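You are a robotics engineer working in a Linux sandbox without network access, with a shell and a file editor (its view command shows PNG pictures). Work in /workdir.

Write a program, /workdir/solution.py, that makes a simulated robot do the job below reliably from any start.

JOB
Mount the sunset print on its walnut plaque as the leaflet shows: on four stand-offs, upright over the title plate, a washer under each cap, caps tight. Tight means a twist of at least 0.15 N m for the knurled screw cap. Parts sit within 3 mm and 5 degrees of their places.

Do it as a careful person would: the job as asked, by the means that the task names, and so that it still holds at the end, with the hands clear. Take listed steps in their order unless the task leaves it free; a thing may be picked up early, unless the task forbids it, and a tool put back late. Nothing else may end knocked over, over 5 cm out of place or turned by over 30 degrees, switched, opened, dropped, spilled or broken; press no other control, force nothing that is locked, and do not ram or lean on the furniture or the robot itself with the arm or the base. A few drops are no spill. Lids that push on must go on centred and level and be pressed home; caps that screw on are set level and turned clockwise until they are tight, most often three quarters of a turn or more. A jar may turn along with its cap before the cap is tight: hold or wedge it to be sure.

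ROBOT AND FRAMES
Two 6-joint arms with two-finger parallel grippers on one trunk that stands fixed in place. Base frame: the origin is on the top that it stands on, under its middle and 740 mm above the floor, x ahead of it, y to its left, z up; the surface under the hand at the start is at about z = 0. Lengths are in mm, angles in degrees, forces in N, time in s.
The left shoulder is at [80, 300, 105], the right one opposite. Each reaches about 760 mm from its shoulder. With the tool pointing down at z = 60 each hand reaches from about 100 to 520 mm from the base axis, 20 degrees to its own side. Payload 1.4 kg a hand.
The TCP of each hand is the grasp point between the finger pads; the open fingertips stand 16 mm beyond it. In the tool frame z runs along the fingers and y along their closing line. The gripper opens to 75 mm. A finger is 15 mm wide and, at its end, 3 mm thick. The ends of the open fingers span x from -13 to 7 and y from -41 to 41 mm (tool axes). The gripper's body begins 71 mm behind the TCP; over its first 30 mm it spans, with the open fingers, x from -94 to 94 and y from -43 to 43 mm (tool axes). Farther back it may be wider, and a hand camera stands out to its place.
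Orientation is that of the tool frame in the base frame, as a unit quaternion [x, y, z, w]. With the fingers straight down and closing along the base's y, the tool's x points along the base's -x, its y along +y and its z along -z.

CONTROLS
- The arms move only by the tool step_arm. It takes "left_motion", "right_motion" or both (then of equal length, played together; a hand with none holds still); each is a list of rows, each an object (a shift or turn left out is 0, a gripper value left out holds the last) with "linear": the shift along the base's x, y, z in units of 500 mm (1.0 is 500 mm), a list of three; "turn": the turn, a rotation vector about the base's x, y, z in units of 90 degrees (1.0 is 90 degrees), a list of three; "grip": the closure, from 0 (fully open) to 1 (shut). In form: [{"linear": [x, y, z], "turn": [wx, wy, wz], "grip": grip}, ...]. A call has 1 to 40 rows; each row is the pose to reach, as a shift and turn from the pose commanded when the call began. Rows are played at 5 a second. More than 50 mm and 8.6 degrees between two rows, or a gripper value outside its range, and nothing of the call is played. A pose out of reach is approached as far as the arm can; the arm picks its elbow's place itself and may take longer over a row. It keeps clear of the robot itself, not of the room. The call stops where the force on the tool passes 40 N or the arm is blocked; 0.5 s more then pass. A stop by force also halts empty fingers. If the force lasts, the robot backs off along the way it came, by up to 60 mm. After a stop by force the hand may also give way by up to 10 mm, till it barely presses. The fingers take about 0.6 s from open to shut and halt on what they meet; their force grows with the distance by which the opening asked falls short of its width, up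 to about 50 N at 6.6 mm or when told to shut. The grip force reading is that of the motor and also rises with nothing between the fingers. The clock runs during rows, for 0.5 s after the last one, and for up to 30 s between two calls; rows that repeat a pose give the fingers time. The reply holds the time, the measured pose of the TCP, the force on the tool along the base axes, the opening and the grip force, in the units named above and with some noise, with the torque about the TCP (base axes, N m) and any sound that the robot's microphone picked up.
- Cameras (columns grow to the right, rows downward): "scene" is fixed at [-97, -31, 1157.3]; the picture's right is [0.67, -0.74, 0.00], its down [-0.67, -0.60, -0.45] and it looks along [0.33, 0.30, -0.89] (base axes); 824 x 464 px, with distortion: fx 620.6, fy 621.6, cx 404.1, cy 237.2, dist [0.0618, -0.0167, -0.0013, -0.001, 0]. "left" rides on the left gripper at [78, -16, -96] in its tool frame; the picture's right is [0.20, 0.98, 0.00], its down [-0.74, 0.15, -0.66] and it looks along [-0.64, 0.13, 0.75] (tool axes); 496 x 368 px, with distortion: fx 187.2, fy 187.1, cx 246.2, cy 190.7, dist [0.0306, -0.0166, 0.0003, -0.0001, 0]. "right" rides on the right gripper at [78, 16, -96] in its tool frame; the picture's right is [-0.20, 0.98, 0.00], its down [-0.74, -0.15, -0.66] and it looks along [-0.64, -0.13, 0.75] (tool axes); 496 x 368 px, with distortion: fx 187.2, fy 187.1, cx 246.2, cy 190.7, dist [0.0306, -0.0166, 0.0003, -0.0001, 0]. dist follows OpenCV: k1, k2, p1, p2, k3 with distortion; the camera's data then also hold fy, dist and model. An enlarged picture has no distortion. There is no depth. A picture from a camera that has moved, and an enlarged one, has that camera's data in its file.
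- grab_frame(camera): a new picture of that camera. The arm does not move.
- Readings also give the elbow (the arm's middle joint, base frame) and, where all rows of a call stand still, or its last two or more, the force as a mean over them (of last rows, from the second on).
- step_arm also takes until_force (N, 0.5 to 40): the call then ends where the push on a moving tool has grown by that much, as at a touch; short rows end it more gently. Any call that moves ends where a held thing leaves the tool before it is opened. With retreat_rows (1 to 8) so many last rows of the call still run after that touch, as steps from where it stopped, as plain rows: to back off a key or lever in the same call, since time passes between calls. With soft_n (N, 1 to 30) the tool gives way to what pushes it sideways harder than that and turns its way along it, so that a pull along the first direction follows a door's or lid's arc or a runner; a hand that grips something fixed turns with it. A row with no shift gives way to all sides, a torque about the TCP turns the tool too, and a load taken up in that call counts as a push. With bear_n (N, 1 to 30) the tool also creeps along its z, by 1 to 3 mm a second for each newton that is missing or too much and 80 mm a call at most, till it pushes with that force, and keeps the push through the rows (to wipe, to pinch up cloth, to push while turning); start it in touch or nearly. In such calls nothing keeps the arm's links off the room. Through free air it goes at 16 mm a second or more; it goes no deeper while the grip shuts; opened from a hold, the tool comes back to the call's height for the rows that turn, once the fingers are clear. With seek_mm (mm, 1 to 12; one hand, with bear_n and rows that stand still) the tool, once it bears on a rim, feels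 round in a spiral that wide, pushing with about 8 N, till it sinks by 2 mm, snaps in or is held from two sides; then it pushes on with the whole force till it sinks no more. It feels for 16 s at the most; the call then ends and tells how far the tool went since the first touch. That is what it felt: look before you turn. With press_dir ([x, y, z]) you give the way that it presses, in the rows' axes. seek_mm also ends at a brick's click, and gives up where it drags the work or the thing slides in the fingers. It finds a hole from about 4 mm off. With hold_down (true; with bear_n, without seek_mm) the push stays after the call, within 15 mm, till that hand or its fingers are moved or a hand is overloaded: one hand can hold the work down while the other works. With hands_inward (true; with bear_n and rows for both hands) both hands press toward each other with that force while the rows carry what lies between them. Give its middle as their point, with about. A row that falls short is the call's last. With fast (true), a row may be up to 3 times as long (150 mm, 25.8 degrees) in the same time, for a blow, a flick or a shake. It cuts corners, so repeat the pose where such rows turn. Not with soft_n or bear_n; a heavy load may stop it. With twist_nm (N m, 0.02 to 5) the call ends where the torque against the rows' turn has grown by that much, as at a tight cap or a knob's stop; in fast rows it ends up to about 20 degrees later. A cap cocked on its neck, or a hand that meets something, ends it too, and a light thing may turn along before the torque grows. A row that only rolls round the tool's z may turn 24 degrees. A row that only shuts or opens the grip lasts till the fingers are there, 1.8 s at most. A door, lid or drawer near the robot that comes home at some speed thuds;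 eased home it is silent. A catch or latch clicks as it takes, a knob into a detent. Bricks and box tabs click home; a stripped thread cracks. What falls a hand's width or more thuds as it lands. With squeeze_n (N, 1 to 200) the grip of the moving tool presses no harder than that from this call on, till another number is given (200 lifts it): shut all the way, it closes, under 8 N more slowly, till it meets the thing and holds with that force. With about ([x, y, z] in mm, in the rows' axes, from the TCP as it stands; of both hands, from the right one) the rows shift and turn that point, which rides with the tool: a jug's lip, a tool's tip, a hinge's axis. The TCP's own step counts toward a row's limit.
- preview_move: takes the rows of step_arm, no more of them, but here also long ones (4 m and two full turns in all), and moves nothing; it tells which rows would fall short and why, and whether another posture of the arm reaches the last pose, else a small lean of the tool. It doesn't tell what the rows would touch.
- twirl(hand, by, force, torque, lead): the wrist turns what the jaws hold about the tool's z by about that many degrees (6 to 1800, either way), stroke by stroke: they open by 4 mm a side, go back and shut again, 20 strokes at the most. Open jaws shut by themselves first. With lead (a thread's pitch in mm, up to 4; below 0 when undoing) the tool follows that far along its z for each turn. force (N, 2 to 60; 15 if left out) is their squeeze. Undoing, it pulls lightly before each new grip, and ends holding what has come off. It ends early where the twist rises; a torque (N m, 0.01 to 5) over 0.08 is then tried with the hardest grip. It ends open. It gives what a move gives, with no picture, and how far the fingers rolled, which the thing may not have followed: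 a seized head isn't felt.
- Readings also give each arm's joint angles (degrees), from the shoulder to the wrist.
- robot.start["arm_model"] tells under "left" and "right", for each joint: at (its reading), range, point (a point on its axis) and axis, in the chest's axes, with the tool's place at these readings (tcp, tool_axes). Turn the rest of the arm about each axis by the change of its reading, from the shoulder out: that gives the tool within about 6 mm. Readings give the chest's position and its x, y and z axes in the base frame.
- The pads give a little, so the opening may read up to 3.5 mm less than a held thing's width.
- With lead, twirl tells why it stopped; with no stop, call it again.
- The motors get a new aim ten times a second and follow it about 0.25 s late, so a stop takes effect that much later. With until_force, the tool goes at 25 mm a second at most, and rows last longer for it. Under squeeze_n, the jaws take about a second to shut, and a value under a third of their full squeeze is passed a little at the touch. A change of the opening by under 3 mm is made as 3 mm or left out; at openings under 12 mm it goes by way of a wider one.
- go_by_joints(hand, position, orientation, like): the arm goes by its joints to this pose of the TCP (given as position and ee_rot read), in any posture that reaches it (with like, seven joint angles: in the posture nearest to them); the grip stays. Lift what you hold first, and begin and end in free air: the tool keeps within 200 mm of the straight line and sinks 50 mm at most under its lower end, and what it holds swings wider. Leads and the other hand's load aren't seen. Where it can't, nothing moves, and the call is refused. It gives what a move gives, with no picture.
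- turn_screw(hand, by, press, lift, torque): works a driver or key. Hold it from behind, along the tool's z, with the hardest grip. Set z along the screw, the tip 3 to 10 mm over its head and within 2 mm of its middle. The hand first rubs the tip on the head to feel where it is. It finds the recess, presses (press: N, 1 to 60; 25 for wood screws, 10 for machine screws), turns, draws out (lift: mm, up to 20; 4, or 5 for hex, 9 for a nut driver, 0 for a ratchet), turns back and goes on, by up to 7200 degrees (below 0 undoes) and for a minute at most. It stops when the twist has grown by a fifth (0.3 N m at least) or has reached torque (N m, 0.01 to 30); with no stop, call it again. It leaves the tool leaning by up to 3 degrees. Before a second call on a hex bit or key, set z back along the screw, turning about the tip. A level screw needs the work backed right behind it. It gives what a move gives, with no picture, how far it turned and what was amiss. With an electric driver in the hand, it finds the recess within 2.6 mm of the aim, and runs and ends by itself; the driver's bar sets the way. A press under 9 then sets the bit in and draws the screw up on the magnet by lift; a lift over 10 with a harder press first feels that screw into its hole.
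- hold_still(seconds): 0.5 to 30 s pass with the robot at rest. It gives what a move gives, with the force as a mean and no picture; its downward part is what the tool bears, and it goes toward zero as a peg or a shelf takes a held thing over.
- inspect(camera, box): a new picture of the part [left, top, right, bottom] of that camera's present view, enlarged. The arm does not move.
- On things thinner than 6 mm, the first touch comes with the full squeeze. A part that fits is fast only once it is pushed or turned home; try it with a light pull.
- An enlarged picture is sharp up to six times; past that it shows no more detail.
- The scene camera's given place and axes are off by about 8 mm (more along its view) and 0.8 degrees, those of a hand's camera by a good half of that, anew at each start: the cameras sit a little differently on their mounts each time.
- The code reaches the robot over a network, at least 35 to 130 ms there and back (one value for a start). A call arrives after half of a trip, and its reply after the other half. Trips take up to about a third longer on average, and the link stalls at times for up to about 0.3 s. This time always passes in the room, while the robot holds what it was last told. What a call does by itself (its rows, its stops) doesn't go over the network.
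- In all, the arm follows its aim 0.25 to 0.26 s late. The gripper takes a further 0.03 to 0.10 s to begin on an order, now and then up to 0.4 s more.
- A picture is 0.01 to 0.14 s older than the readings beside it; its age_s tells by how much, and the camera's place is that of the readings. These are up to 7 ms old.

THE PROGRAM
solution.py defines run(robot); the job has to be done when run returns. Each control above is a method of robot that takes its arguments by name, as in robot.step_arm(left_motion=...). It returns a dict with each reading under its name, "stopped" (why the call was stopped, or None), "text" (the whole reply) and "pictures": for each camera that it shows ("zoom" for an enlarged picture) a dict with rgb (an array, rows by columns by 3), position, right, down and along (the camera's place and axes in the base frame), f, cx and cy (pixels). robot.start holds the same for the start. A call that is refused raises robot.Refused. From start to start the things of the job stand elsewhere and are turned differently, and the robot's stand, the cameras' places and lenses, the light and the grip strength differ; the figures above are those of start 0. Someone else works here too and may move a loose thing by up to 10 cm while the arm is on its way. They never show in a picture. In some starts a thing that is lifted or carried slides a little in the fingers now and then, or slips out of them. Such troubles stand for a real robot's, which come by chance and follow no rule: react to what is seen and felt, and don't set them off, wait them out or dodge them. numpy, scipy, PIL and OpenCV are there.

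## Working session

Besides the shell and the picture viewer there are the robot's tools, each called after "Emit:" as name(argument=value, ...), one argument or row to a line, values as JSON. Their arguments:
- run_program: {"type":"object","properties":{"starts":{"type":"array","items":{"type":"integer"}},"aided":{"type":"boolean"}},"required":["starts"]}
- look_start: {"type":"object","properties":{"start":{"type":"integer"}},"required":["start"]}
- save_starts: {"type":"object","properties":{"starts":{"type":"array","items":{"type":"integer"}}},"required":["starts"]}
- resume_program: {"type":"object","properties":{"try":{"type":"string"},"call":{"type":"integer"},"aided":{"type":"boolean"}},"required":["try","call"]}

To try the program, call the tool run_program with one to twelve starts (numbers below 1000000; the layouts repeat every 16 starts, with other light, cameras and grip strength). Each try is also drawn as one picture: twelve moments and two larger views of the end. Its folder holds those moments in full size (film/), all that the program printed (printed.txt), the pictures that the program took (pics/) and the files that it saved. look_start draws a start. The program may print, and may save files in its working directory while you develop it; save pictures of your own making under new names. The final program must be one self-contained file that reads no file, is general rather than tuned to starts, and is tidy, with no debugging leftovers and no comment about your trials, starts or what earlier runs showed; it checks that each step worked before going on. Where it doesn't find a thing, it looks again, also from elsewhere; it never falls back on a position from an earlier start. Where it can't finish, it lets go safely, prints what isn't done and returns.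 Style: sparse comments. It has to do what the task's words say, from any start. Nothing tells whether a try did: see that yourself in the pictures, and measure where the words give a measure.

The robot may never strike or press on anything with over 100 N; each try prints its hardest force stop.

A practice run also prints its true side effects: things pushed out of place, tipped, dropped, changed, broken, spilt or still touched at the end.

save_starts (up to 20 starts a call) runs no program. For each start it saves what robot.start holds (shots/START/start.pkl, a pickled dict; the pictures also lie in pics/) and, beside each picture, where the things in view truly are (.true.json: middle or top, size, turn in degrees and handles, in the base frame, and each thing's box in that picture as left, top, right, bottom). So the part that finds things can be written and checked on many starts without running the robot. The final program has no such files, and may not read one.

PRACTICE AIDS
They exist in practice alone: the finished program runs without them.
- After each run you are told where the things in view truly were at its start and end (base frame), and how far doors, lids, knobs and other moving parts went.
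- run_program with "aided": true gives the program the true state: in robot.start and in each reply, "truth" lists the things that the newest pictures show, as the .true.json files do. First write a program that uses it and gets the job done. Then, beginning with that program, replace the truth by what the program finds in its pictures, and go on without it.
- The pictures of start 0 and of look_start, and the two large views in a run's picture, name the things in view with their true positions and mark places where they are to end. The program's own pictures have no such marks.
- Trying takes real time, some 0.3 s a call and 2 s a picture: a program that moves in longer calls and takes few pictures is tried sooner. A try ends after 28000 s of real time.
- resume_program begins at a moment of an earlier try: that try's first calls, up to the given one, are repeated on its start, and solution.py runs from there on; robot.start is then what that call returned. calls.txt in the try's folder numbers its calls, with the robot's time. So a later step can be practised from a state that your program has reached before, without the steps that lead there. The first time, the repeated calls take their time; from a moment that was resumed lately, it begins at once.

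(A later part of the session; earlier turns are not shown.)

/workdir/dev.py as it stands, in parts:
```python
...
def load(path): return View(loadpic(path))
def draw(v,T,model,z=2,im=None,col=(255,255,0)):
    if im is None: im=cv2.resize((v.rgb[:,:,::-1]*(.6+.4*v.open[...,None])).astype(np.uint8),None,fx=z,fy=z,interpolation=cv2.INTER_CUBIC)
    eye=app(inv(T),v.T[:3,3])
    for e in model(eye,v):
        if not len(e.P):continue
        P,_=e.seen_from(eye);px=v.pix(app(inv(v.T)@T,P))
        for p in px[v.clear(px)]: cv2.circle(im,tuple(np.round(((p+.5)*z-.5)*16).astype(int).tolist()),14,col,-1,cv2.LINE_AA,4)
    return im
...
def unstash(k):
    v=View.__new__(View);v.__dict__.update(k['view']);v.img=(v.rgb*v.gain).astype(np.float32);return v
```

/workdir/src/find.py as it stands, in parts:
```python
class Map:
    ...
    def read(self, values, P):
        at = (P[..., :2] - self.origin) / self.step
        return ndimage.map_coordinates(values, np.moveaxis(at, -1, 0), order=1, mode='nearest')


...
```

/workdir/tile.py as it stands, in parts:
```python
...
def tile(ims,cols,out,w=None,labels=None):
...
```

```bash
cd /workdir; cat src/parts.py src/room.py src/scene.py
```

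```text
def face_edge(a, b):
    return soft(np.linalg.norm(np.log((a + 10.) / (b + 10.)), axis=-1), .08, .25) * soft(is_table(a), .9, .5)


def hole_edge(a, b):
    return differ(a, b) * soft(light(b) - light(a), .05, .3)


def flank_edge(a, b):
    return soft(np.linalg.norm(np.log((a + 10.) / (b + 10.)), axis=-1), .03, .14)


def black_edge(a, b):
    return soft(light(b) - light(a), .04, .25) * soft(a.max(-1), 125, 100)


class Kind:
    """A round part. Its frame has z along the axis and the origin in its middle."""

    def __init__(self, name, radius, height, hole, face=None):
        self.name, self.radius, self.height, self.hole, self.face = name, radius, height, hole, face

    def model(self, eye, view):
        out, half = [], self.height / 2
        rim, dark = circle(48), self is WASHER
        toward = rim @ eye - self.radius > 0
        for end in (1, -1):
            closed = self.face is not None and end > 0
            radius, z = self.face if closed else (self.radius, half)
            shown = end * eye[2] > half
            e = Edges(radius * rim + (0, 0, end * z), end * np.cross(UP, rim) * (1 if shown else -1),
                      black_edge if dark else face_edge if abs(eye[2]) < 60 or shown else flank_edge, 0., .5)
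            if not shown:
                e.D = -e.D * np.sign((np.cross(e.D, eye - e.P) @ UP) * -end)[:, None]
            out.append(e if shown and not dark else e.only(~toward if shown else toward))
            if shown and not closed:
                out.append(Edges(self.hole * circle(20) + (0, 0, end * half), end * np.cross(UP, circle(20)),
                                 flank_edge if dark else hole_edge, 0., .5))
        if np.hypot(*eye[:2]) > 2 * self.radius and not dark:
            low, high = vec(0, 0, 1.5 - half), vec(0, 0, half - (1.5 if self.face is None else 3.))
            out += [line(a, b, flank_edge, 1.5, r=self.radius, sigma=.5) for a, b in ((low, high), (high, low))]
        return out

    def hull(self, grow=0.):
        return np.concatenate([(self.radius + grow) * circle(12) + (0, 0, s * (self.height / 2 + grow)) for s in (-1, 1)])

    def level(self, axis):
        """How high the middle lies over its support."""
        return abs(axis[2]) * self.height / 2 + self.radius * math.sqrt(max(0., 1 - axis[2] ** 2))


BARREL, WASHER, CAP = Kind('barrel', 10.5, 19., 3.5), Kind('washer', 10.5, 3., 3.25), Kind('cap', 11., 12., 3., (10.2, 5.4))


def along(axis, p):
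    """A pose at p with its z along this axis."""
    turn = np.cross(UP, axis)
    angle = math.degrees(math.atan2(np.linalg.norm(turn), axis[2]))
    return pose(rotv(angle * unit(turn + (1e-9, 0, 0))), p)


def examine(view, px, ground, kinds):
    """Tries the ways in which a part could lie at this pixel. Gives the best fit, with its kind."""
    def attempt(kind, tilt, bearing, mm, deg):
        axis = rz(bearing) @ ry(tilt) @ UP
        z = ground + kind.level(axis)
        face = axis * math.copysign(kind.height / 2, axis[2]) * (tilt != 90)
        T = along(axis, view.on_plane(px, z + face[2]) - face)
        zoom = view.f[0] / np.linalg.norm(T[:3, 3] - view.T[:3, 3])
        fit = track([view], kind.model, T, doubt((4., 4., mm), deg), (3.5 * zoom, 1.6 * zoom, 4, 2.5))
        fit.kind, fit.worth = kind, fit.share() * soft(fit.hits(), 10, 40) - .03 * (tilt > 0)
        return fit

    fits = [attempt(kind, 0, 0, 1., 1.5) for kind in kinds]
    if max(f.worth for f in fits) < .85:
        for kind in kinds:
            fits += [attempt(kind, 25, bearing, 1.5, 8.) for bearing in range(0, 360, 60)]
            if kind is not WASHER:
                fits += [attempt(kind, 90, b, 1., (1.5, 1.5, 15.)) for b in range(0, 360 if kind is CAP else 180, 23)]
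            if kind is CAP:
                fits.append(attempt(kind, 180, 0, 1., 1.5))
    return sorted(fits, key=lambda f: -f.worth)


def band(values, step, inner, outer):
    """Means over a ring round every cell."""
    n = int(outer / step) + 1
    r = step * np.hypot(*np.mgrid[-n:n + 1, -n:n + 1])
    kernel = (soft(r, outer + step / 2, outer - step / 2) * soft(r, inner - step / 2, inner + step / 2)).astype(np.float32)
    return cv2.filter2D(values.astype(np.float32), -1, kernel / kernel.sum())


def discs(view, z=17., middle=None, span=360.):
    """Round tops of a part's size in a picture: kind, pixel and score of each."""
    step = 1.5
    x, y = view.T[:2, 3] if middle is None else middle[:2]
    grid = Map(step, (x - span, x + span), (y - span, y + span))
    c, weight = grid.seen(view, z)
    shown = weight > .03
    whole = (band(shown, step, -9, 9.) > .97) & (band(shown, step, 13., 19.) > .6)
    steel, black, lit = is_steel(c), is_black(c), light(c)

    def around(values):
        return band(values * shown, step, 13.5, 19.) / np.maximum(band(shown, step, 13.5, 19.), .1)

    hole = band(lit, step, 5., 8.5) - band(lit, step, -9, 2.2)
    ground = np.maximum.reduce([is_table(c), is_pine(c), is_walnut(c), is_hills(c)])
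    scores = (band(steel, step, 4.5, 9.) - around(steel)) * soft(around(ground), .3, .7), \
        (band(black, step, 4.5, 9.) - around(black)) * soft(around(ground), .2, .6)
    out = []
    for dark, score in enumerate(scores):
        score = cv2.GaussianBlur(score, (0, 0), .8) * whole
        for i, j in zip(*np.nonzero((score > .35) & (score == ndimage.maximum_filter(score, 15)))):
            near = hole[max(i - 2, 0):i + 3, max(j - 2, 0):j + 3].max()
            kind = WASHER if dark else BARREL if near > .25 else CAP
            out.append((kind, view.project(vec(*grid.xy[i, j], z)), score[i, j], weight[i, j], near))
    return out


def rounds(view, top, span):
    """Pixels where a close picture shows a round outline of a part's size, the clearest first."""
    grid = Map(1, (top[0] - span, top[0] + span), (top[1] - span, top[1] + span))
    c, weight = grid.seen(view, top[2])
    c, score = np.log(c + 10.), 0.
    for d in circle(24):
        (a, seen), (b, _) = ((np.roll(c, shift, (0, 1)), np.roll(weight, shift, (0, 1)))
                             for shift in (np.round(-r * d[:2]).astype(int) for r in (8.3, 12.2)))
        score = score + soft(np.linalg.norm(a - b, axis=-1), .05, .22) * (seen > 0) / 24
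    score = cv2.GaussianBlur(score * (weight > 0), (0, 0), .8)[12:-12, 12:-12]
    peaks = np.argwhere((score > .45) & (score == ndimage.maximum_filter(score, 11)))
    return [view.project(vec(*grid.xy[i + 12, j + 12], top[2])) for i, j in sorted(peaks, key=lambda at: -score[tuple(at)])]


def hand_points(arm, width):
    """Balls (x, y, z, radius) that stand for the camera, the wrist and the hand, in the tool frame."""
    side = 16. * arm.chain.sign
    out = [(76, side, -114, 18), (80, side, -100, 16), (40, side / 2, -122, 9), (-44, 0, -125, 35), (-44, 0, -166, 36)]
    out += [(x, y, z, 16) for x in (-76, -44, -12) for y in (-29, 0, 29) for z in (-82, -93)]
    for z, far, thick in ((16, -5, 2.5), (8, -14.5, 3), (0, -20, 4.2), (-15, -30, 6.5), (-30, -40, 12), (-45, -50, 18),
                          (-62, -62, 26)):
        out += [(x, s * (width / 2 + y), z, 0) for x in np.linspace(far, 7 - .06 * z, 3 if z > -20 else 4)
                for y in (0, thick) for s in (-1, 1)]
    if arm.load is not None:
        out += [(*p, 0) for p in arm.load]
    return vec(*out)


def arm_points(arm, path, width):
    """For each of these joint angles: balls on the hand and forearm, and how far the hand is from its own arm."""
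    hand, errors = hand_points(arm, width), arm.belief.x[arm.at]
    F = np.array([arm.chain.frames(q + errors[3:9]) for q in path])
    P = hand[:, :3] @ F[:, 6, :3, :3].transpose(0, 2, 1) + F[:, 6, None, :3, 3]
    base, shoulder, elbow, wrist = np.moveaxis(F[:, :4, None, :3, 3], 1, 0)

    def off(P, a, b):
        s = np.clip(((P - a) * (b - a)).sum(-1) / ((b - a) ** 2).sum(-1), 0, 1)
        return np.linalg.norm(P - a - s[..., None] * (b - a), axis=-1)

    own = np.minimum(off(P, shoulder, elbow) - 47, off(P, base - 105 * UP, base - 30 * UP) - 45) - hand[:, 3]
    own = np.minimum(own.min(1), off(P[:, :2], wrist, elbow + 60 * F[:, 2, None, :3, 2]).min(1) - 52)
    fore = wrist + (elbow - wrist) * np.linspace(0, .75, 4)[:, None]
    P = np.concatenate([P, fore], 1) + errors[:3]
    return np.dstack([P, np.broadcast_to(np.r_[hand[:, 3], 44, 38, 38, 38], P.shape[:2])]), own


class Room:
    """What the arms must keep clear of."""
    TRUNK, CLUTTER = (0., 0., 48., 900.), 32.

    def __init__(self):
        self.grid, self.blocks, self.posts = Map(8), [], []

    def chart(self, views):
        """Where the top is bare, where things stand on it, and where it ends at the wall and the leaflets."""
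        grid, bare = self.grid, 0
        for view in views:
            view.arm.place(view)
            c, weight = grid.seen(view, 0.)
            bare = bare + np.array([weight * is_table(c), weight])
        x, y = grid.xy[..., 0], grid.xy[..., 1]
        bare = ndimage.binary_opening((bare[0] > .3 * bare[1]) & (bare[1] > .002), np.ones((2, 2)))
        self.wall = y[0][bare[(x[:, 0] > 80) & (x[:, 0] < 640)].sum(0) > 6].max()
        for T, size, _ in self.blocks:
            bare |= within(app(inv(T), np.dstack([grid.xy, 0 * x])), size, 30)
        for px, py, r, top in self.posts:
            bare |= np.hypot(x - px, y - py) < r + 18 + top / 3 * (top < 100)
        self.bare = bare
        tall = ndimage.binary_opening(~bare, np.ones((9, 9)), border_value=1) & (x > 400) & (y < self.wall - 30)
        front = ndimage.minimum_filter1d(np.where(tall, x, 720.).min(0), 5)
        self.front = lambda at: np.interp(at, y[0], front)
        self.open = ndimage.distance_transform_edt(bare | ~ndimage.binary_opening(~bare, np.ones((2, 2)))) * grid.step - 8

    def distance(self, P, floor=True):
        """How far each ball is from the nearest thing; tall things count as 12 mm nearer."""
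        x, y, z, r = np.moveaxis(P, -1, 0)
        d = np.minimum(self.wall - y, (self.front(y) + z / 2 - x) * .89) - 12
        d = np.minimum(d, np.maximum(self.grid.read(self.open, P), z - self.CLUTTER))
        for T, size, low in self.blocks:
            out = np.abs(app(inv(T), P[..., :3])[..., :2]) - size[:2]
            out = np.concatenate([out, np.maximum(z - size[2], low - z)[..., None]], -1)
            d = np.minimum(d, np.linalg.norm(np.maximum(out, 0), axis=-1) + np.minimum(out.max(-1), 0))
        for px, py, radius, top in [self.TRUNK, *self.posts]:
            side, over = np.hypot(x - px, y - py) - radius - 12 * (top > 100), z - top
            d = np.minimum(d, np.hypot(np.maximum(side, 0), np.maximum(over, 0)) + np.minimum(np.maximum(side, over), 0))
        return (np.minimum(d, z) if floor else d) - r

    def clearance(self, arm, path, width):
        """The least distance kept at each of these joint angles. Only the fingers may come down to the table."""
        P, own = arm_points(arm, path, width)
        d = np.minimum(self.distance(P, False), np.where(P[..., 3] > 0, P[..., 2] - P[..., 3], 8 * P[..., 2] + 8))
        return np.minimum(d.min(1), own)

    def passes(self, arm, path, width, margin):
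        """Whether a path in the joints keeps the margin, or near its ends what they keep."""
        dense = np.concatenate([np.linspace(a, b, int(np.abs(a - b).max() / 2) + 2) for a, b in zip(path, path[1:])])
        d = self.clearance(arm, dense, width)
        tips = np.array([arm.chain.fk(q)[:3, 3] for q in dense])
        need = [min(d[i], margin) - 1 + .15 * np.linalg.norm(tips - tips[i], axis=1) for i in (0, -1)]
        return (d >= np.minimum(np.minimum(*need), margin)).all()

    def route(self, arm, start, goal, width, margin=12.):
        """A clear path in the joints, or None."""
        def raised(q, by):
            return [q for q in [leaning(arm, shifted(arm.tool(q), by * UP))] if q is not None]

        def tucked(q):
            return [vec(q[0], 8., 84., 78., .5 * q[4], q[5])]

        choices = [([], []), (raised(start, 45), []), ([], raised(goal, 45)), (raised(start, 45), raised(goal, 45)),
                   (raised(start, 90), raised(goal, 90))]
        choices += [(a + tucked(start), tucked(goal) + b) for a, b in choices[3:]]
        for a, b in choices:
            if self.passes(arm, [start, *a, *b, goal], width, margin):
                return [*a, *b, goal]
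        rng = np.random.default_rng(0)
        for _ in range(60):
            a, b = choices[rng.integers(len(choices))]
            via = (start + goal) / 2 + rng.normal(0, 1, 6) * (15, 15, 20, 20, 25, 25) - (0, 10, 0, 0, 0, 0)
            if arm.chain.room(via) > 2 and self.passes(arm, [start, *a[:1], via, *b[:1], goal], width, margin):
                return [*a[:1], via, *b[:1], goal]
        return None


def leaning(arm, T, room=2.5):
    """Joint angles for this pose, the fingers swung outward as far as that takes."""
    across = np.cross(unit((T[:3, 3] - arm.chain.base) * [1, 1, 0]), UP)
    for lean in range(0, 49, 4):
        q = arm.solve(pose(rotv(lean * across) @ T[:3, :3], T[:3, 3]))
        if arm.chain.room(q) > room:
            return q
    return None


class Part:
    """A small part as last seen: its middle, and how often and how well it has shown as each kind."""

    def __init__(self, middle):
        self.middle, self.votes, self.weight, self.axis = middle, {}, 0., UP

    @property
    def kind(self):
        return max(self.votes, key=self.votes.get)


class Scene:
    """Both arms, and what they have seen."""

    def __init__(self, robot):
        self.robot, self.belief, self.room = robot, Belief(), Room()
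        self.left, self.right = self.arms = [Arm(robot, side, self.belief) for side in ('left', 'right')]
        self.plaque = Thing(self.belief, plaque_model, plaque_pattern, 0., PLAQUE[2])
        self.board = Thing(self.belief, board_model, board_pattern, 0., BOARD[2])
        self.print = Thing(self.belief, print_model, print_pattern, PRINT[2], PRINT[2])
        self.things = [self.plaque, self.board, self.print]
        self.parts, self.views, self.rest = [], {arm: [arm.wide] for arm in self.arms}, None
        self.chart()

    def other(self, arm):
        return self.right if arm is self.left else self.left

    def furnish(self, arm=None, without=()):
        """Tells the room what stands in it, the other arm included."""
        blocks, posts = [], [(*a.chain.base[:2], 50., 450.) for a in self.arms if a is not arm]
        if self.plaque.known:
            blocks.append((self.plaque.pose(), PLAQUE, -1.))
            posts += [(*p[:2], 3., p[2]) for p in app(self.plaque.pose(), STUDS)]
        if self.board.known:
            blocks.append((self.board.pose(), BOARD, -1.))
            posts += [(*p[:2], 3., 21.) for p in self.pins()]
        if self.print.known:
            blocks.append((self.print.pose(), PRINT, -1.))
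        posts += [(*p.middle[:2], 11. + 4 * (p.axis[2] < .97), p.middle[2] + max(p.kind.height / 2, 12 * (p.axis[2] < .97)))
                  for p in self.parts if p not in without]
        if arm is not None:
            idle = self.other(arm)
            posts += [(*p[:2], p[3], 450.) for p in arm_points(idle, [idle.q], idle.width)[0][0] if p[3] > 16]
        self.room.blocks, self.room.posts = blocks, posts

    def pins(self):
        return app(self.board.pose(), [(x, y, 0.) for x in (-78, -26, 26, 78) for y in (-58, 58)])

    def chart(self):
        self.furnish()
        self.room.chart([view for views in self.views.values() for view in views])

    def support(self, p):
        """The height of what lies under this point."""
        for thing, size in ((self.plaque, PLAQUE), (self.board, BOARD)):
            if thing.known and within(app(inv(thing.pose()), p), size):
                return size[2]
        return 0.

    def travel(self, arm, goal, width=None, pace=34.):
        width = arm.width if width is None else width
        self.furnish(arm)
        path = self.room.route(arm, arm.q, goal, max(width, arm.width) if arm.load is None else arm.width)
        if path is None:
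            raise Setback('no clear path')
        if arm.follow(path, pace, **({} if arm.load is not None else {'grip': width})):
            raise Setback('the arm was stopped on its way')

    def park(self, arm):
        away = -arm.chain.sign
        self.travel(arm, vec(12. * away, -12., 98., 80., 0., 60. * away))

    def survey(self, arm):
        """Sweeps the hand's camera over the table, from the middle outward as far as the wall allows."""
        away, views = -arm.chain.sign, []
        for bearing in (5, -25, -55, 0, 32, 60):
            if bearing:
                bearing *= away
                goal = leaning(arm, pose(down(bearing - 90 * away, -25), rz(bearing) @ vec(330, 0, 40) + arm.chain.base))
                self.furnish(arm)
                if self.room.clearance(arm, [goal], 0.)[0] < 12:
                    continue
                self.travel(arm, goal, 0.)
                views.append(arm.look())
            if bearing in (0, 32 * away, 60 * away):
                self.take_in(arm, views)
        self.take_in(arm, views)
        self.list_parts(views)
        self.chart()

    def take_in(self, arm, views):
        fresh = [view for view in views if view not in self.views[arm]]
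        if len(self.views[arm]) == 1:
            arm.find_fingers(self.views[arm] + views)
        self.views[arm] += fresh
        for thing in self.things:
            if thing.known:
                for view in sorted(fresh, key=lambda v: np.linalg.norm(gap(v.T, thing.pose())[:2])):
                    thing.watch(view)
            elif fresh:
                thing.find(views)
        self.chart()

    def list_parts(self, views):
        for view in views:
            view.arm.place(view)
            for kind, px, score, weight, _ in discs(view):
                top = view.on_plane(px, 17.)
                pinned = self.board.known and np.linalg.norm(self.pins()[:, :2] - top[:2], axis=1).min() < 9
                if score < .7 or kind is WASHER and not pinned:
                    continue
                z = 20. if kind is WASHER else self.support(top) + kind.height
                middle = view.on_plane(px, z) - UP * kind.height / 2
                part = next((p for p in self.parts if np.linalg.norm((p.middle - middle)[:2]) < 15), None)
                if part is None:
                    self.parts.append(part := Part(middle))
                part.votes[kind] = part.votes.get(kind, 0.) + score ** 4 * math.sqrt(weight)
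                if weight * score > part.weight:
                    part.middle, part.weight = middle, weight * score
```

```bash
cd /workdir; cat src/hands.py src/sheet.py exp/base.py exp/e8.py exp/e11.py replay.py dev.py world.py tile.py last.sh
```

```text
PAD, TIPS, OPEN, LEAN = vec(-1., 0., 11.), vec((5., 0., 16.), (-5., 0., 16.), (-14.6, 0., 8.)), 40., 33.


class Hold:
    """A round part in the fingers: its middle in the tool frame, and the lean of the tool that sets it upright."""

    def __init__(self, kind, T):
        axis = T[:3, 2] * (-1 if kind is not CAP and T[2, 2] > 0 else 1)
        self.kind, self.middle, self.lean = kind, T[:3, 3], math.degrees(math.atan2(-axis[0], -axis[2]))

    def pose(self):
        return pose(down(0, self.lean).T, self.middle)

    def tool(self, middle, yaw, lean=None):
        R = down(yaw, self.lean if lean is None else lean)
        return pose(R, middle - R @ self.middle)


def grasps(part, ground):
    """Tool poses that would hold a part by its flanks."""
    upright = abs(part.axis[2]) > .985
    tilt = math.degrees(math.acos(np.clip(part.axis[2], -1, 1)))
    for k, yaw in enumerate(np.arange(0., 360., 15.) if upright else heading(part.axis) + vec(0., 180.)):
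        match = [] if upright or tilt > LEAN + 4 else [tilt if k else -tilt]
        for lean in [0., 12., -12., 22., -22., LEAN, -LEAN] + match:
            R = down(yaw, lean)
            p = part.middle + part.axis * (part.axis[2] > .5) * (part.kind is not WASHER) - R @ PAD
            low = (TIPS @ R.T + p)[:, 2].min()
            yield pose(R, p + UP * max(0., ground + 2.5 - low)), lean


DEPTH, GAP, TILTS = 17., 22., (3., 6., 10., 14., 18., 24., 30.)
SHEET = vec(*((x, y, -.5) for x in np.linspace(-1, 1, 7) * PRINT[0] for y in np.linspace(-1, 1, 5) * PRINT[1]))


class Pinch:
    """A way to hold the print by its faces. T is the tool's pose in the print's frame."""

    def __init__(self, arm, edge, offset, angle, flip):
        E, z, y = pose(rz(90 * edge)), rz(angle) @ vec(1, 0, 0), UP * flip
        tip = vec(DEPTH - PRINT[edge % 2], offset, -.5)
        self.arm, self.T, self.spot = arm, E @ pose(np.c_[np.cross(y, z), y, z], tip - 16 * z), app(E, tip - 8 * z)
        self.cost = (angle / 50) ** 2 + (offset / 70) ** 2 + 1.5 * (flip != arm.chain.sign)
        self.name = arm.side[0], edge, offset, angle, flip * arm.chain.sign  #D


def pinches(arms):
    return [Pinch(arm, edge, offset, angle, flip) for arm in arms for edge in range(4)
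            for offset in ((-55, -28, 0, 28, 55) if edge % 2 else (-20, 0, 20))
            for angle in range(-60, 61, 15) for flip in (1, -1)]


def hinge(P, support, size, spot):
    """The support's edge about which the print tips when lifted at this spot, as a pose with x away from the spot."""
    middle = app(inv(support), P[:3, 3])[:2]
    way = middle - app(inv(support) @ P, spot)[:2]
    reach = (np.sign(way) * size[:2] - middle) / (way + 1e-9)
    k = int(np.where(reach > 0, reach, np.inf).argmin())
    if abs(middle + way * reach[k])[1 - k] > size[1 - k] - 8:
        return None
    return support @ pose(rz(90 * k + 180 * (way[k] < 0))) @ pose(p=(size[k], 0, P[2, 3] - support[2, 3] - 1))


def tipped(P, H, tilt):
    return H @ pose(ry(tilt)) @ inv(H) @ P


def stations(P, H, tilt, T, spot):
    """Tool poses: holding the tipped print, round the edge of the flat one, and drawn back from that."""
    held = tipped(P, H, tilt) @ T
    flat = shifted(held, app(P, spot) - app(tipped(P, H, tilt), spot))
    return held, flat, shifted(flat, -27 * unit(flat[:3, 2] * [1, 1, 0]))


import pickle,time,traceback
np.set_printoptions(precision=2,suppress=True,linewidth=170)
class Log:
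    def __init__(s,robot):
        s.r=robot; s.log=[]; s.start=robot.start; s.Refused=robot.Refused; s.tag=None; s.truth={}; s.keep=[]
        s.log.append(dict(name='start',args={},out={k:v for k,v in robot.start.items() if k!='pictures'},tag=None))
    def __getattr__(s,n):
        def f(**k):
            o=getattr(s.r,n)(**k)
            for t in o.get('truth') or []: s.truth[(t['name'],tuple(t['centre']))]=t
            s.log.append(dict(name=n,args=k,out={a:b for a,b in o.items() if a!='pictures'},tag=s.tag))
            if o['stopped'] or 'out of reach' in o['text']: print('  !',len(s.log)-1,n,o['stopped'],[l[:200] for l in o['text'].split('\n') if 'reach' in l])
            return o
        return f
    def stash(s,tag,v,**k):
        v.arm.place(v);d={a:b for a,b in v.__dict__.items() if a not in('arm','img')};d['open']=d['open'].astype(np.uint8)
        s.keep.append(dict(tag=tag,view=d,lens=v.arm.lens(),side=v.arm.side,call=len(s.log)-1,**k))
    def save(s):
        pickle.dump(s.log,open('log.pkl','wb'));pickle.dump((s.keep,list(s.truth.values())),open('keep.pkl','wb'))
def run(robot):
    r=Log(robot)
    try: main(r)
    finally: r.save()
def show(tag,o): print('>>',tag,'|',' / '.join(l for l in o['text'].split('\n') if not l.startswith(('right_','chest','left_elbow','left_joint','left_ee','left_pos')))[:500])
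def main(r):
    S=Scene(r);arm=S.left
    S.survey(arm)
    stack=[20.]*4;S.plaque.model=lambda e,v:plaque_model(e,v,stack)
    S.parts=[p for p in S.parts if max(p.votes.values())>.45]
    rad=lambda p:abs(np.linalg.norm((p.middle-arm.chain.base)[:2])-280)
    for kind,k in ((BARREL,0),(BARREL,2),(WASHER,0),(WASHER,2),(CAP,0),(CAP,2)):
        part=min([p for p in S.parts if p.kind is kind],key=rad);low=stack[k]
        ground=S.support(part.middle)
        def plan():
            S.furnish(arm,[part]);best=[]
            S.room.posts=[p for p in S.room.posts if np.hypot(*(part.middle[:2]-p[:2]))>8]
            for T,lean in grasps(part,ground):
                qs=[arm.solve(shifted(T,UP*h)) for h in (0,4,45)]
                if lean or min(map(arm.chain.room,qs))<3: continue
                c=S.room.clearance(arm,qs,OPEN);best.append((np.minimum(c,6).sum()-np.abs(qs[0]-arm.q).max()/50,c,T,qs))
            return max(best,key=lambda b:b[0])
        _,c,T,qs=plan();print('==',kind.name,k)
        S.travel(arm,qs[-1],OPEN)
        v=arm.zoom(part.middle,70)
        f=examine(v,rounds(v,part.middle+UP*kind.height/2,40)[0],17. if kind is WASHER else ground,[kind])[0]
        part.middle=f.T[:3,3]
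        _,c,T,qs=plan()
        arm.slide(shifted(T,UP*22),within=2.5);arm.slide(T,within=1.5)
        arm.play([arm.aim]*6,grip=0.,squeeze_n=20)
        hold=Hold(kind,inv(arm.tool())@pose(p=part.middle));hold.middle[1]=0
        S.parts.remove(part)
        arm.slide(shifted(arm.tool(),UP*45),20)
        top=app(S.plaque.pose(),STUDS[k]);best=[]
        for yaw in range(0,360,10):
            qs=[arm.solve(hold.tool(top+UP*(h+kind.height/2),yaw)) for h in (low-50,15)]
            if min(map(arm.chain.room,qs))>5: best.append((.3*math.cos(math.radians(yaw-heading(S.plaque.pose()[:3,3]-top)))-abs(abs(qs[0][5])-65)/30,yaw,qs))
        _,yaw,qs=max(best,key=lambda b:b[0])
        arm.load=app(hold.pose(),kind.hull())
        S.travel(arm,qs[1])
        def measure(tag):
            nonlocal hold,top
            v=arm.look();z=arm.zoom(top-UP*8,90);f=S.plaque.watch(v,z);r.stash(tag,v,k=k);r.stash(tag+'z',z,H=hold.pose(),kind=kind.name)
            new=app(f.T,STUDS[k]);z=copy.copy(z);z.open=np.ones_like(z.open)
            for hull in hand_hulls(arm.width): z.cover(app(inv(arm.lens()),hull),.2)
            z.T=arm.lens()
            g=track([z],kind.model,hold.pose(),doubt((3.,1.5,1.5),(.5,2.,.5)),(14,7,3,2));hold=Hold(kind,g.T)
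            foot=app(arm.tool()@hold.pose(),(0,0,-kind.height/2))
            print(f'  {tag}: pl {f.share():.2f}',new-top,f'held {g.share():.2f}',g.T[:3,3],f'{hold.lean:.1f} foot',foot-new);top=new
            return app(hold.pose(),(0,0,-kind.height/2))
        foot=measure('hover')
        arm.slide(hold.tool(top+UP*(3.5+kind.height/2),yaw),within=2)
        for n in range(3):
            foot=measure('near')
            if n and np.linalg.norm(arm.miss(foot,top))<.4: break
            arm.trim(foot,top)
        slack=arm.slack
        arm.play([np.where(np.arange(6)==1,arm.aim,arm.q+arm.SAG)]*3)
        foot=measure('centred');print('  miss',arm.miss(foot,top))
        arm.dip(foot,top[2]-5);print('  dip',app(arm.tool(),foot)-top,arm.aim-arm.q,arm.force)
        foot=measure('in')
        if kind is CAP:
            arm.dip(foot,top[2]-9);print('  dip',app(arm.tool(),foot)-top,arm.aim-arm.q,arm.force)
            o=arm.call('twirl',hand='left',by=720,force=20,torque=.25,lead=1.);show('twirl',o);print(app(arm.tool(),foot)-top)
            arm.zoom(top,80);arm.aim=arm.q
        else:
            arm.slide(hold.tool(vec(*top[:2],low+2.5+kind.height/2+3*(kind is WASHER)),yaw),6);print('  low',app(arm.tool(),foot)-top,arm.force)
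        arm.grip(OPEN);arm.load=None;stack[k]+=kind.height
        arm.slide(shifted(arm.tool(),UP*50),20)
        if kind is CAP:
            T=arm.chain.fk(arm.aim);arm.call('go_by_joints',hand=arm.side,position=T[:3,3].tolist(),orientation=Rot.from_matrix(T[:3,:3]).as_quat().tolist())
        arm.zoom(top,80)
def least(S,pinch,P,support,size):
    H=hinge(P,support,size,pinch.spot);arm=pinch.arm
    for tilt in TILTS if H is not None else ():
        Ts=stations(P,H,tilt,pinch.T,pinch.spot)
        qs=[arm.solve(T) for T in (*Ts,shifted(Ts[0],UP*25),shifted(Ts[2],UP*25))]
        if min(map(arm.chain.room,qs))>2.5 and S.room.clearance(arm,qs,GAP).min()>2.5: return tilt
    return 99
def main(r):
    S=Scene(r);L,R=S.left,S.right
    S.survey(L);S.park(L);S.survey(R);S.park(R)
    S.parts=[p for p in S.parts if max(p.votes.values())>.45]
    A=S.print.pose();rest=shifted(A,-41*UP);seat=lambda z:S.plaque.pose()@pose(p=(0,8.7,z));opts=[]
    for arm in S.arms:
        S.print.known=False;S.furnish(arm);S.room.blocks.append((rest,REST,-1.));S.print.known=True
        for p in pinches([arm]):
            a=least(S,p,A,rest,REST)
            if a<99: b=least(S,p,seat(47),seat(0),HOLES[2]);opts.append((p.cost+(a/16)**2+(b/12)**2,a,b,p))
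    c,a,b,p=min(opts,key=lambda o:o[0]);arm=p.arm;print('plan',c,a,b,p.name)
    def poses():
        P=S.print.pose();return stations(P,hinge(P,shifted(P,-41*UP),REST,p.spot),a,p.T,p.spot)
    def shots(tag,P):
        v=arm.look();r.stash(tag,v,P=P,plaque=S.plaque.pose(),tool=arm.tool())
        r.stash(tag+'z',arm.zoom(app(P,p.spot*[-.3,-.3,1]),260),P=P,plaque=S.plaque.pose(),tool=arm.tool());return v
    S.travel(arm,arm.solve(shifted(poses()[2],UP*50)),GAP)
    before=S.print.pose();v=shots('above',before);f=S.print.watch(v);print('watch',f and (f.share(),f.hits(),gap(f.T,before)))
    print(arm.slide(poses()[2],within=1.5),gap(arm.tool(),poses()[2]));shots('front',S.print.pose())
    print(arm.slide(poses()[1],within=1.5),gap(arm.tool(),poses()[1]),arm.force);shots('in',S.print.pose())
    print(arm.slide(poses()[0],within=1.5),gap(arm.tool(),poses()[0]),arm.force)
    arm.play([arm.aim]*7,grip=0.,squeeze_n=200);print(r.log[-1]['out'][arm.side+'_width'],r.log[-1]['out'][arm.side+'_grip_force'],gap(arm.tool(),poses()[0]),arm.force)
    shots('shut',arm.tool()@inv(p.T))
    print(arm.slide(shifted(arm.tool(),UP*45)));shots('up',arm.tool()@inv(p.T))
    S.print.known=False;arm.load=app(inv(p.T),SHEET)
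    T=stations(seat(47),hinge(seat(47),seat(0),HOLES[2],p.spot),b,p.T,p.spot)[0]
    S.travel(arm,arm.solve(shifted(T,UP*35)));arm.load=None;shots('hover',arm.tool()@inv(p.T))
    arm.slide(shifted(T,UP*10),within=1.5);shots('near',arm.tool()@inv(p.T))
    v=View(r.start['pictures']['scene']);c=v.project(S.plaque.pose()[:3,3]+UP*40)
    r.inspect(camera='scene',box=[int(x) for x in (c[0]-110,max(c[1]-62,0),c[0]+110,c[1]+62)])
    arm.slide(shifted(T,UP*40));arm.load=app(inv(p.T),SHEET)
"""python3 -i style: exec(open('replay.py').read()); G=replay(dir) -> globals of solution, G['FR'] = frames at the stop"""
import json,pickle,glob,os,sys,time,traceback,cv2,numpy as np
from tile import tile
np.set_printoptions(precision=2,suppress=True,linewidth=170)
def loadpic(path):
    d=json.load(open(path[:-4]+'.json'));d['rgb']=cv2.imread(path)[:,:,::-1].copy();return d
class End(BaseException): pass
class Replay:
    class Refused(Exception): pass
    def __init__(s,d,upto=None):
        s.L=pickle.load(open(d+'/log.pkl','rb'));s.i=0;s.upto=upto or len(s.L)-1
        s.start=dict(s.L[0]['out']);s.start['pictures']={c:loadpic(f'{d}/pics/000_{c}.png') for c in ('left','right','scene')}
        s.files=[f for f in sorted(glob.glob(d+'/pics/*.png'),key=lambda f:int(os.path.basename(f).split('_')[0])) if '/000_' not in f]
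    def __getattr__(s,n):
        def f(**k):
            s.i+=1
            if s.i>s.upto: raise End('end of log')
            e=s.L[s.i]
            if e['name']!=n: raise End(f'call {s.i}: {n} instead of {e["name"]}')
            if e['out'] is None: raise s.Refused('refused')
            o=dict(e['out']);o['pictures']={}
            if n in('grab_frame','inspect'): o['pictures']={'p':loadpic(s.files.pop(0))}
            return o
        return f
def replay(d,upto=None,src='/workdir/solution.py'):
    d=os.path.abspath(d);G={'__name__':'sol'};exec(compile(open(src).read(),src,'exec'),G);r=Replay(d,upto);FR={}
    os.makedirs('/tmp/rp',exist_ok=True);os.chdir('/tmp/rp')
    try: G['run'](r)
    except (End,Exception) as e:
        if isinstance(e,End): print('--',e)
        else: traceback.print_exc(limit=-3)
        tb=e.__traceback__
        while tb: FR[tb.tb_frame.f_code.co_name]=tb.tb_frame.f_locals;tb=tb.tb_next
    os.chdir('/workdir');G['FR']=FR
    return G
def draw(v,T,model,z=2,im=None,col=(255,255,0)):
    if im is None: im=cv2.resize((v.rgb[:,:,::-1]*(.6+.4*v.open[...,None])).astype(np.uint8),None,fx=z,fy=z,interpolation=cv2.INTER_CUBIC)
    M=np.linalg.inv(v.T)@T;eye=np.linalg.inv(M)[:3,3]
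    for e in model(eye,v):
        if not len(e.P):continue
        P,_=e.seen_from(eye);px=v.pix(P@M[:3,:3].T+M[:3,3])
        for p in px[v.clear(px)]: cv2.circle(im,tuple(np.round(((p+.5)*z-.5)*16).astype(int).tolist()),14,col,-1,cv2.LINE_AA,4)
    return im
import json,pickle,glob,os,sys,time
for f in 'kin cam edge things belief arm find parts room scene'.split()+os.environ.get('MORE','').split():
    exec(compile(open(f'/workdir/src/{f}.py').read(),f'/workdir/src/{f}.py','exec'))
from tile import tile
np.set_printoptions(precision=2,suppress=True,linewidth=170)
def loadpic(path):
    d=json.load(open(path[:-4]+'.json'));d['rgb']=cv2.imread(path)[:,:,::-1].copy();return d
def load(path): return View(loadpic(path))
def draw(v,T,model,z=2,im=None,col=(255,255,0)):
    if im is None: im=cv2.resize((v.rgb[:,:,::-1]*(.6+.4*v.open[...,None])).astype(np.uint8),None,fx=z,fy=z,interpolation=cv2.INTER_CUBIC)
    eye=app(inv(T),v.T[:3,3])
    for e in model(eye,v):
        if not len(e.P):continue
        P,_=e.seen_from(eye);px=v.pix(app(inv(v.T)@T,P))
        for p in px[v.clear(px)]: cv2.circle(im,tuple(np.round(((p+.5)*z-.5)*16).astype(int).tolist()),14,col,-1,cv2.LINE_AA,4)
    return im
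class Fake: pass
def survey_data(d):
    """arms and views of a logged survey run"""
    L=pickle.load(open(d+'/log.pkl','rb'));r=Fake();r.start=dict(L[0]['out']);r.start['pictures']={c:loadpic(f'{d}/pics/000_{c}.png') for c in ('left','right')}
    B=Belief();arms={s:Arm(r,s,B) for s in ('left','right')};views={s:[arms[s].make_view(r.start['pictures'][s])] for s in arms}
    files={s:sorted(glob.glob(f'{d}/pics/*_{s}.png'))[1:] for s in arms};cmd={s:a.chain.fk(a.q) for s,a in arms.items()};truth={}
    for e in L:
        for t in e['out'].get('truth') or []: truth[(t['name'],tuple(t['centre']))]=t
        if e['name']=='step_arm':
            for s,a in arms.items():
                if s+'_motion' in e['args']:
                    w=e['args'][s+'_motion'][-1];cmd[s]=moved(cmd[s],np.r_[vec(*w['linear'])*500,vec(*w['turn'])*90]);a.aim=a.chain.ik(cmd[s]);a.note(e['out'])
        if e['name']=='grab_frame':
            s=e['args']['camera'];p=loadpic(files[s].pop(0));a=arms[s];a.q=a.chain.ik(View(p).T@inv(a.mount));views[s].append(a.make_view(p))
    return r,B,arms,views,list(truth.values())
def unstash(k):
    v=View.__new__(View);v.__dict__.update(k['view']);v.img=(v.rgb*v.gain).astype(np.float32);return v
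# offline scene from the truth of a layout
class W: pass
def truth_of(s):
    T={}
    for f in glob.glob(f'shots/{s}/pics/*.true.json')+glob.glob(f'shots/{s}/*.true.json'):
        d=json.load(open(f))
        for t in (d if isinstance(d,list) else d.get('things',d)): T[(t['name'],tuple(t['centre']))]=t
    for f in glob.glob(f'runs/01[012]_start{s}/keep.pkl'):
        for t in pickle.load(open(f,'rb'))[1]:
            if not any(n==t['name'] and np.linalg.norm(np.subtract(c,t['centre']))<110*('cap' not in n and 'barrel' not in n and 'washer' not in n)+15 for n,c in T): T[(t['name'],tuple(t['centre']))]=t
    return list(T.values())
def world(s):
    r=Fake();r.start=pickle.load(open(f'shots/{s}/start.pkl','rb'));S=Scene(r);T=truth_of(s)
    S.belief.x[S.left.at[:9]]=0;S.belief.x[S.right.at[:9]]=0
    for th,n in((S.plaque,'walnut plaque'),(S.board,'hardware board'),(S.print,'sunset metal print')):
        for t in T:
            if t['name']==n: S.belief.x[th.at]=(*t['centre'][:2],t['yaw']);th.known=True
    for t in T:
        for k in(BARREL,WASHER,CAP):
            if k.name in t['name'] and t['size'][0]<25:
                p=Part(vec(*t['centre']));p.votes[k]=1.;p.tilt=t['tilt'];S.parts.append(p)
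    R=S.room;R.wall=S.print.pose()[1,3]+275;R.open=R.open*0+99
    Ls=[t for t in T if t['name']=='leaflet'];ys=R.grid.xy[0,:,1];fr=0*ys+720
    for t in Ls: fr[np.abs(ys-t['centre'][1])<226]=t['centre'][0]-100
    R.front=lambda at:np.interp(at,ys,fr);S.leaf=[t['centre'][:2] for t in Ls]
    for a in S.arms: a.q=a.aim=vec(-12.*a.chain.sign,-12.,98.,80.,0.,-60.*a.chain.sign)
    return S
import sys,cv2,numpy as np
def tile(ims,cols,out,w=None,labels=None):
    h0=max(i.shape[0] for i in ims);w0=max(i.shape[1] for i in ims)
    rows=(len(ims)+cols-1)//cols
    S=np.zeros((rows*h0,cols*w0,3),np.uint8)
    for k,i in enumerate(ims):
        y,x=k//cols*h0,k%cols*w0
        S[y:y+i.shape[0],x:x+i.shape[1]]=i
        if labels: cv2.putText(S,str(labels[k]),(x+4,y+16),0,.5,(0,255,255),1,cv2.LINE_AA)
    if w and S.shape[1]>w: S=cv2.resize(S,None,fx=w/S.shape[1],fy=w/S.shape[1],interpolation=cv2.INTER_AREA)
    cv2.imwrite(out,S)
if __name__=='__main__':
    f=sys.argv[2:]
    tile([cv2.imread(x) for x in f],int(sys.argv[1]),'/workdir/v/a.png',1700,[x.split('/')[-1][:-4] for x in f])
#!/bin/bash
ls -d /workdir/runs/* | tail -${1:-1}
```

```bash
cd /workdir; cat > t.py <<'E'
exec(open('dev.py').read())
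d=sys.argv[1];K,T=pickle.load(open(d+'/keep.pkl','rb'))
ims=[];lab=[]
for k in K:
    if k['tag'] in sys.argv[2].split(','):
        v=unstash(k);v.open=np.ones_like(v.open);ims.append(draw(v,k['P'],print_model,1));lab.append(k['tag'])
tile(ims,3,'v/a.png',1700,lab)
E
python3 t.py runs/019_start0 front,in,shut,up,hover,near,inz,hoverz,nearz; ls runs/019_start0 runs/019_start0/pics | head -60; cat runs/019_start13/printed.txt | tail -30
```

```text
runs/019_start0:
calls.txt
film
film.png
keep.pkl
log.pkl
pics
printed.txt
solution.py

runs/019_start0/pics:
000_left.json
000_left.png
000_right.json
000_right.png
000_scene.json
000_scene.png
002_left.json
002_left.png
005_left.json
005_left.png
007_left.json
007_left.png
010_left.json
010_left.png
012_left.json
012_left.png
016_right.json
016_right.png
019_right.json
019_right.png
021_right.json
021_right.png
024_right.json
024_right.png
026_right.json
026_right.png
031_left.json
031_left.png
032_zoom.json
032_zoom.png
039_left.json
039_left.png
040_zoom.json
040_zoom.png
046_left.json
046_left.png
047_zoom.json
047_zoom.png
055_left.json
055_left.png
056_zoom.json
056_zoom.png
059_left.json
059_left.png
060_zoom.json
060_zoom.png
062_left.json
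062_left.png
063_zoom.json
plan 2.6267361111111116 18.0 14.0 ('r', 2, 0, 0, 1.0)
watch (np.float64(0.9319727891156463), np.int64(137), array([-0.04,  0.45,  0.35,  0.03,  0.  ,  0.  ]))
None [-0.52 -0.46 -1.53 -0.33  0.26  0.05]
None [-1.1  -1.79 -2.79 -0.5   0.28  0.23] [-4.4 -7.2  2.9]
None [ -0.    -0.79 -12.13  -1.13   0.39  -0.06] [ 0.3  0.  -2. ]
0.4 54.4 [ 0.63  2.23  1.6   0.84 -0.57  0.25] [ 0.2  0.1 -2.1]
None
```

View /workdir/v/a.png

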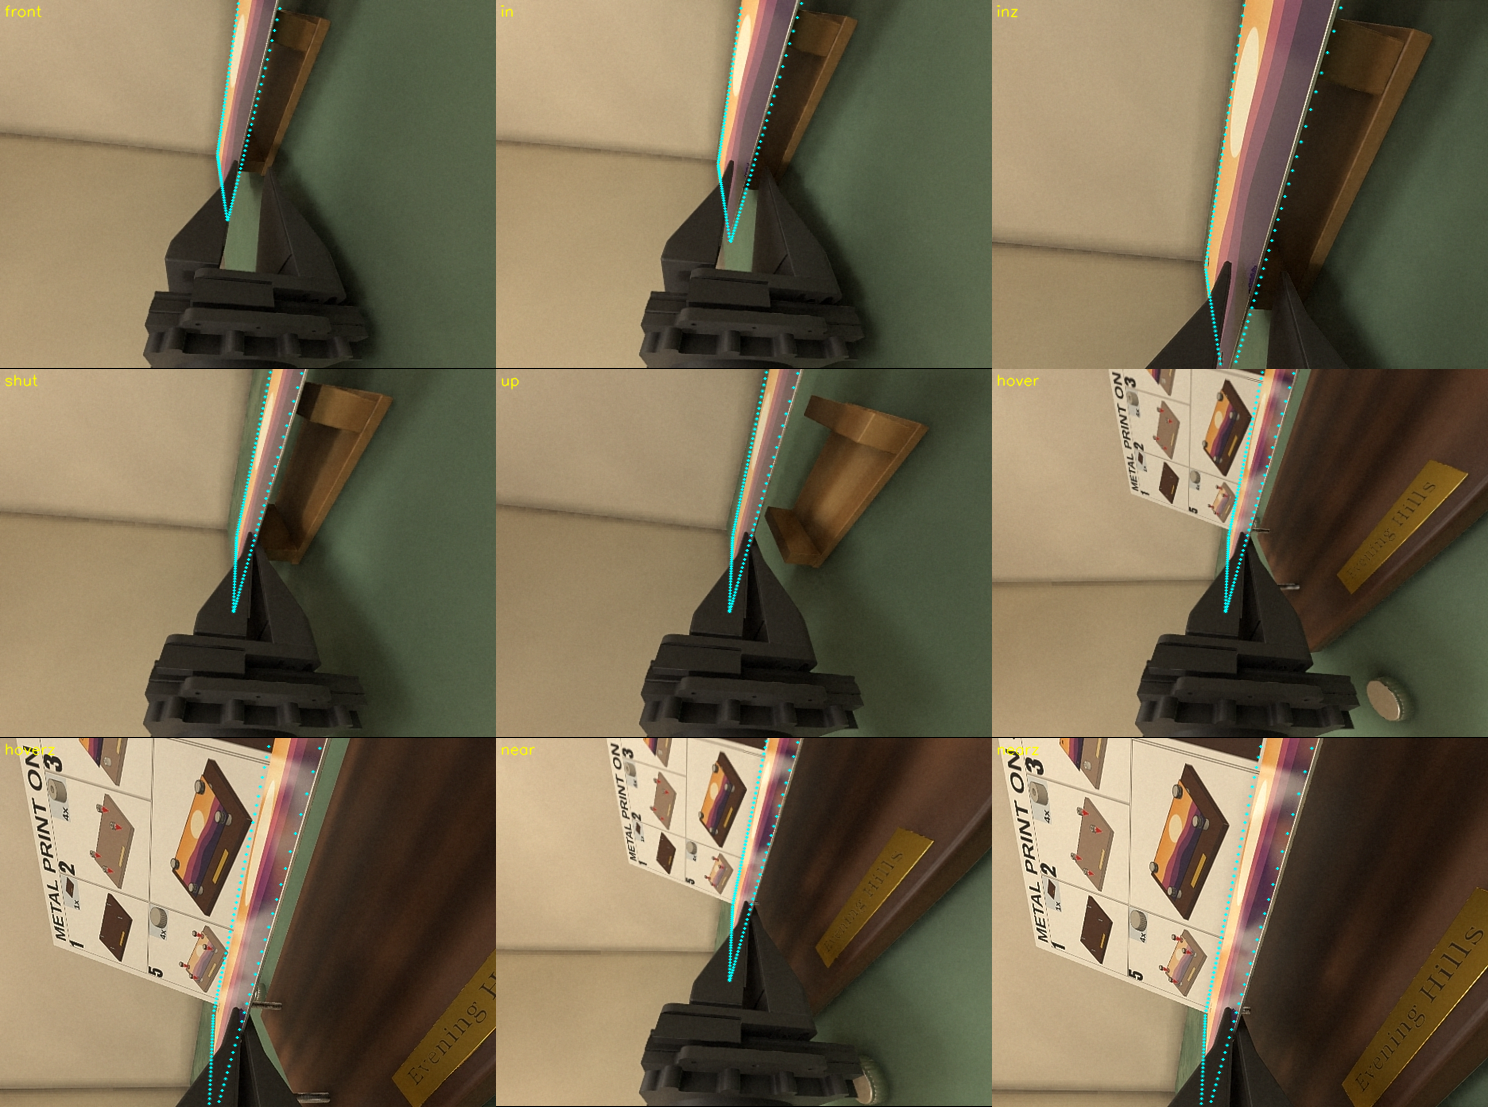

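```bash
cd /workdir; python3 tile.py 2 $(ls runs/019_start0/pics/*zoom.png | tail -1) $(ls runs/019_start13/pics/*zoom.png | tail -1) runs/019_start13/pics/000_scene.png runs/019_start0/pics/000_scene.png
```

```text
(no output)
```

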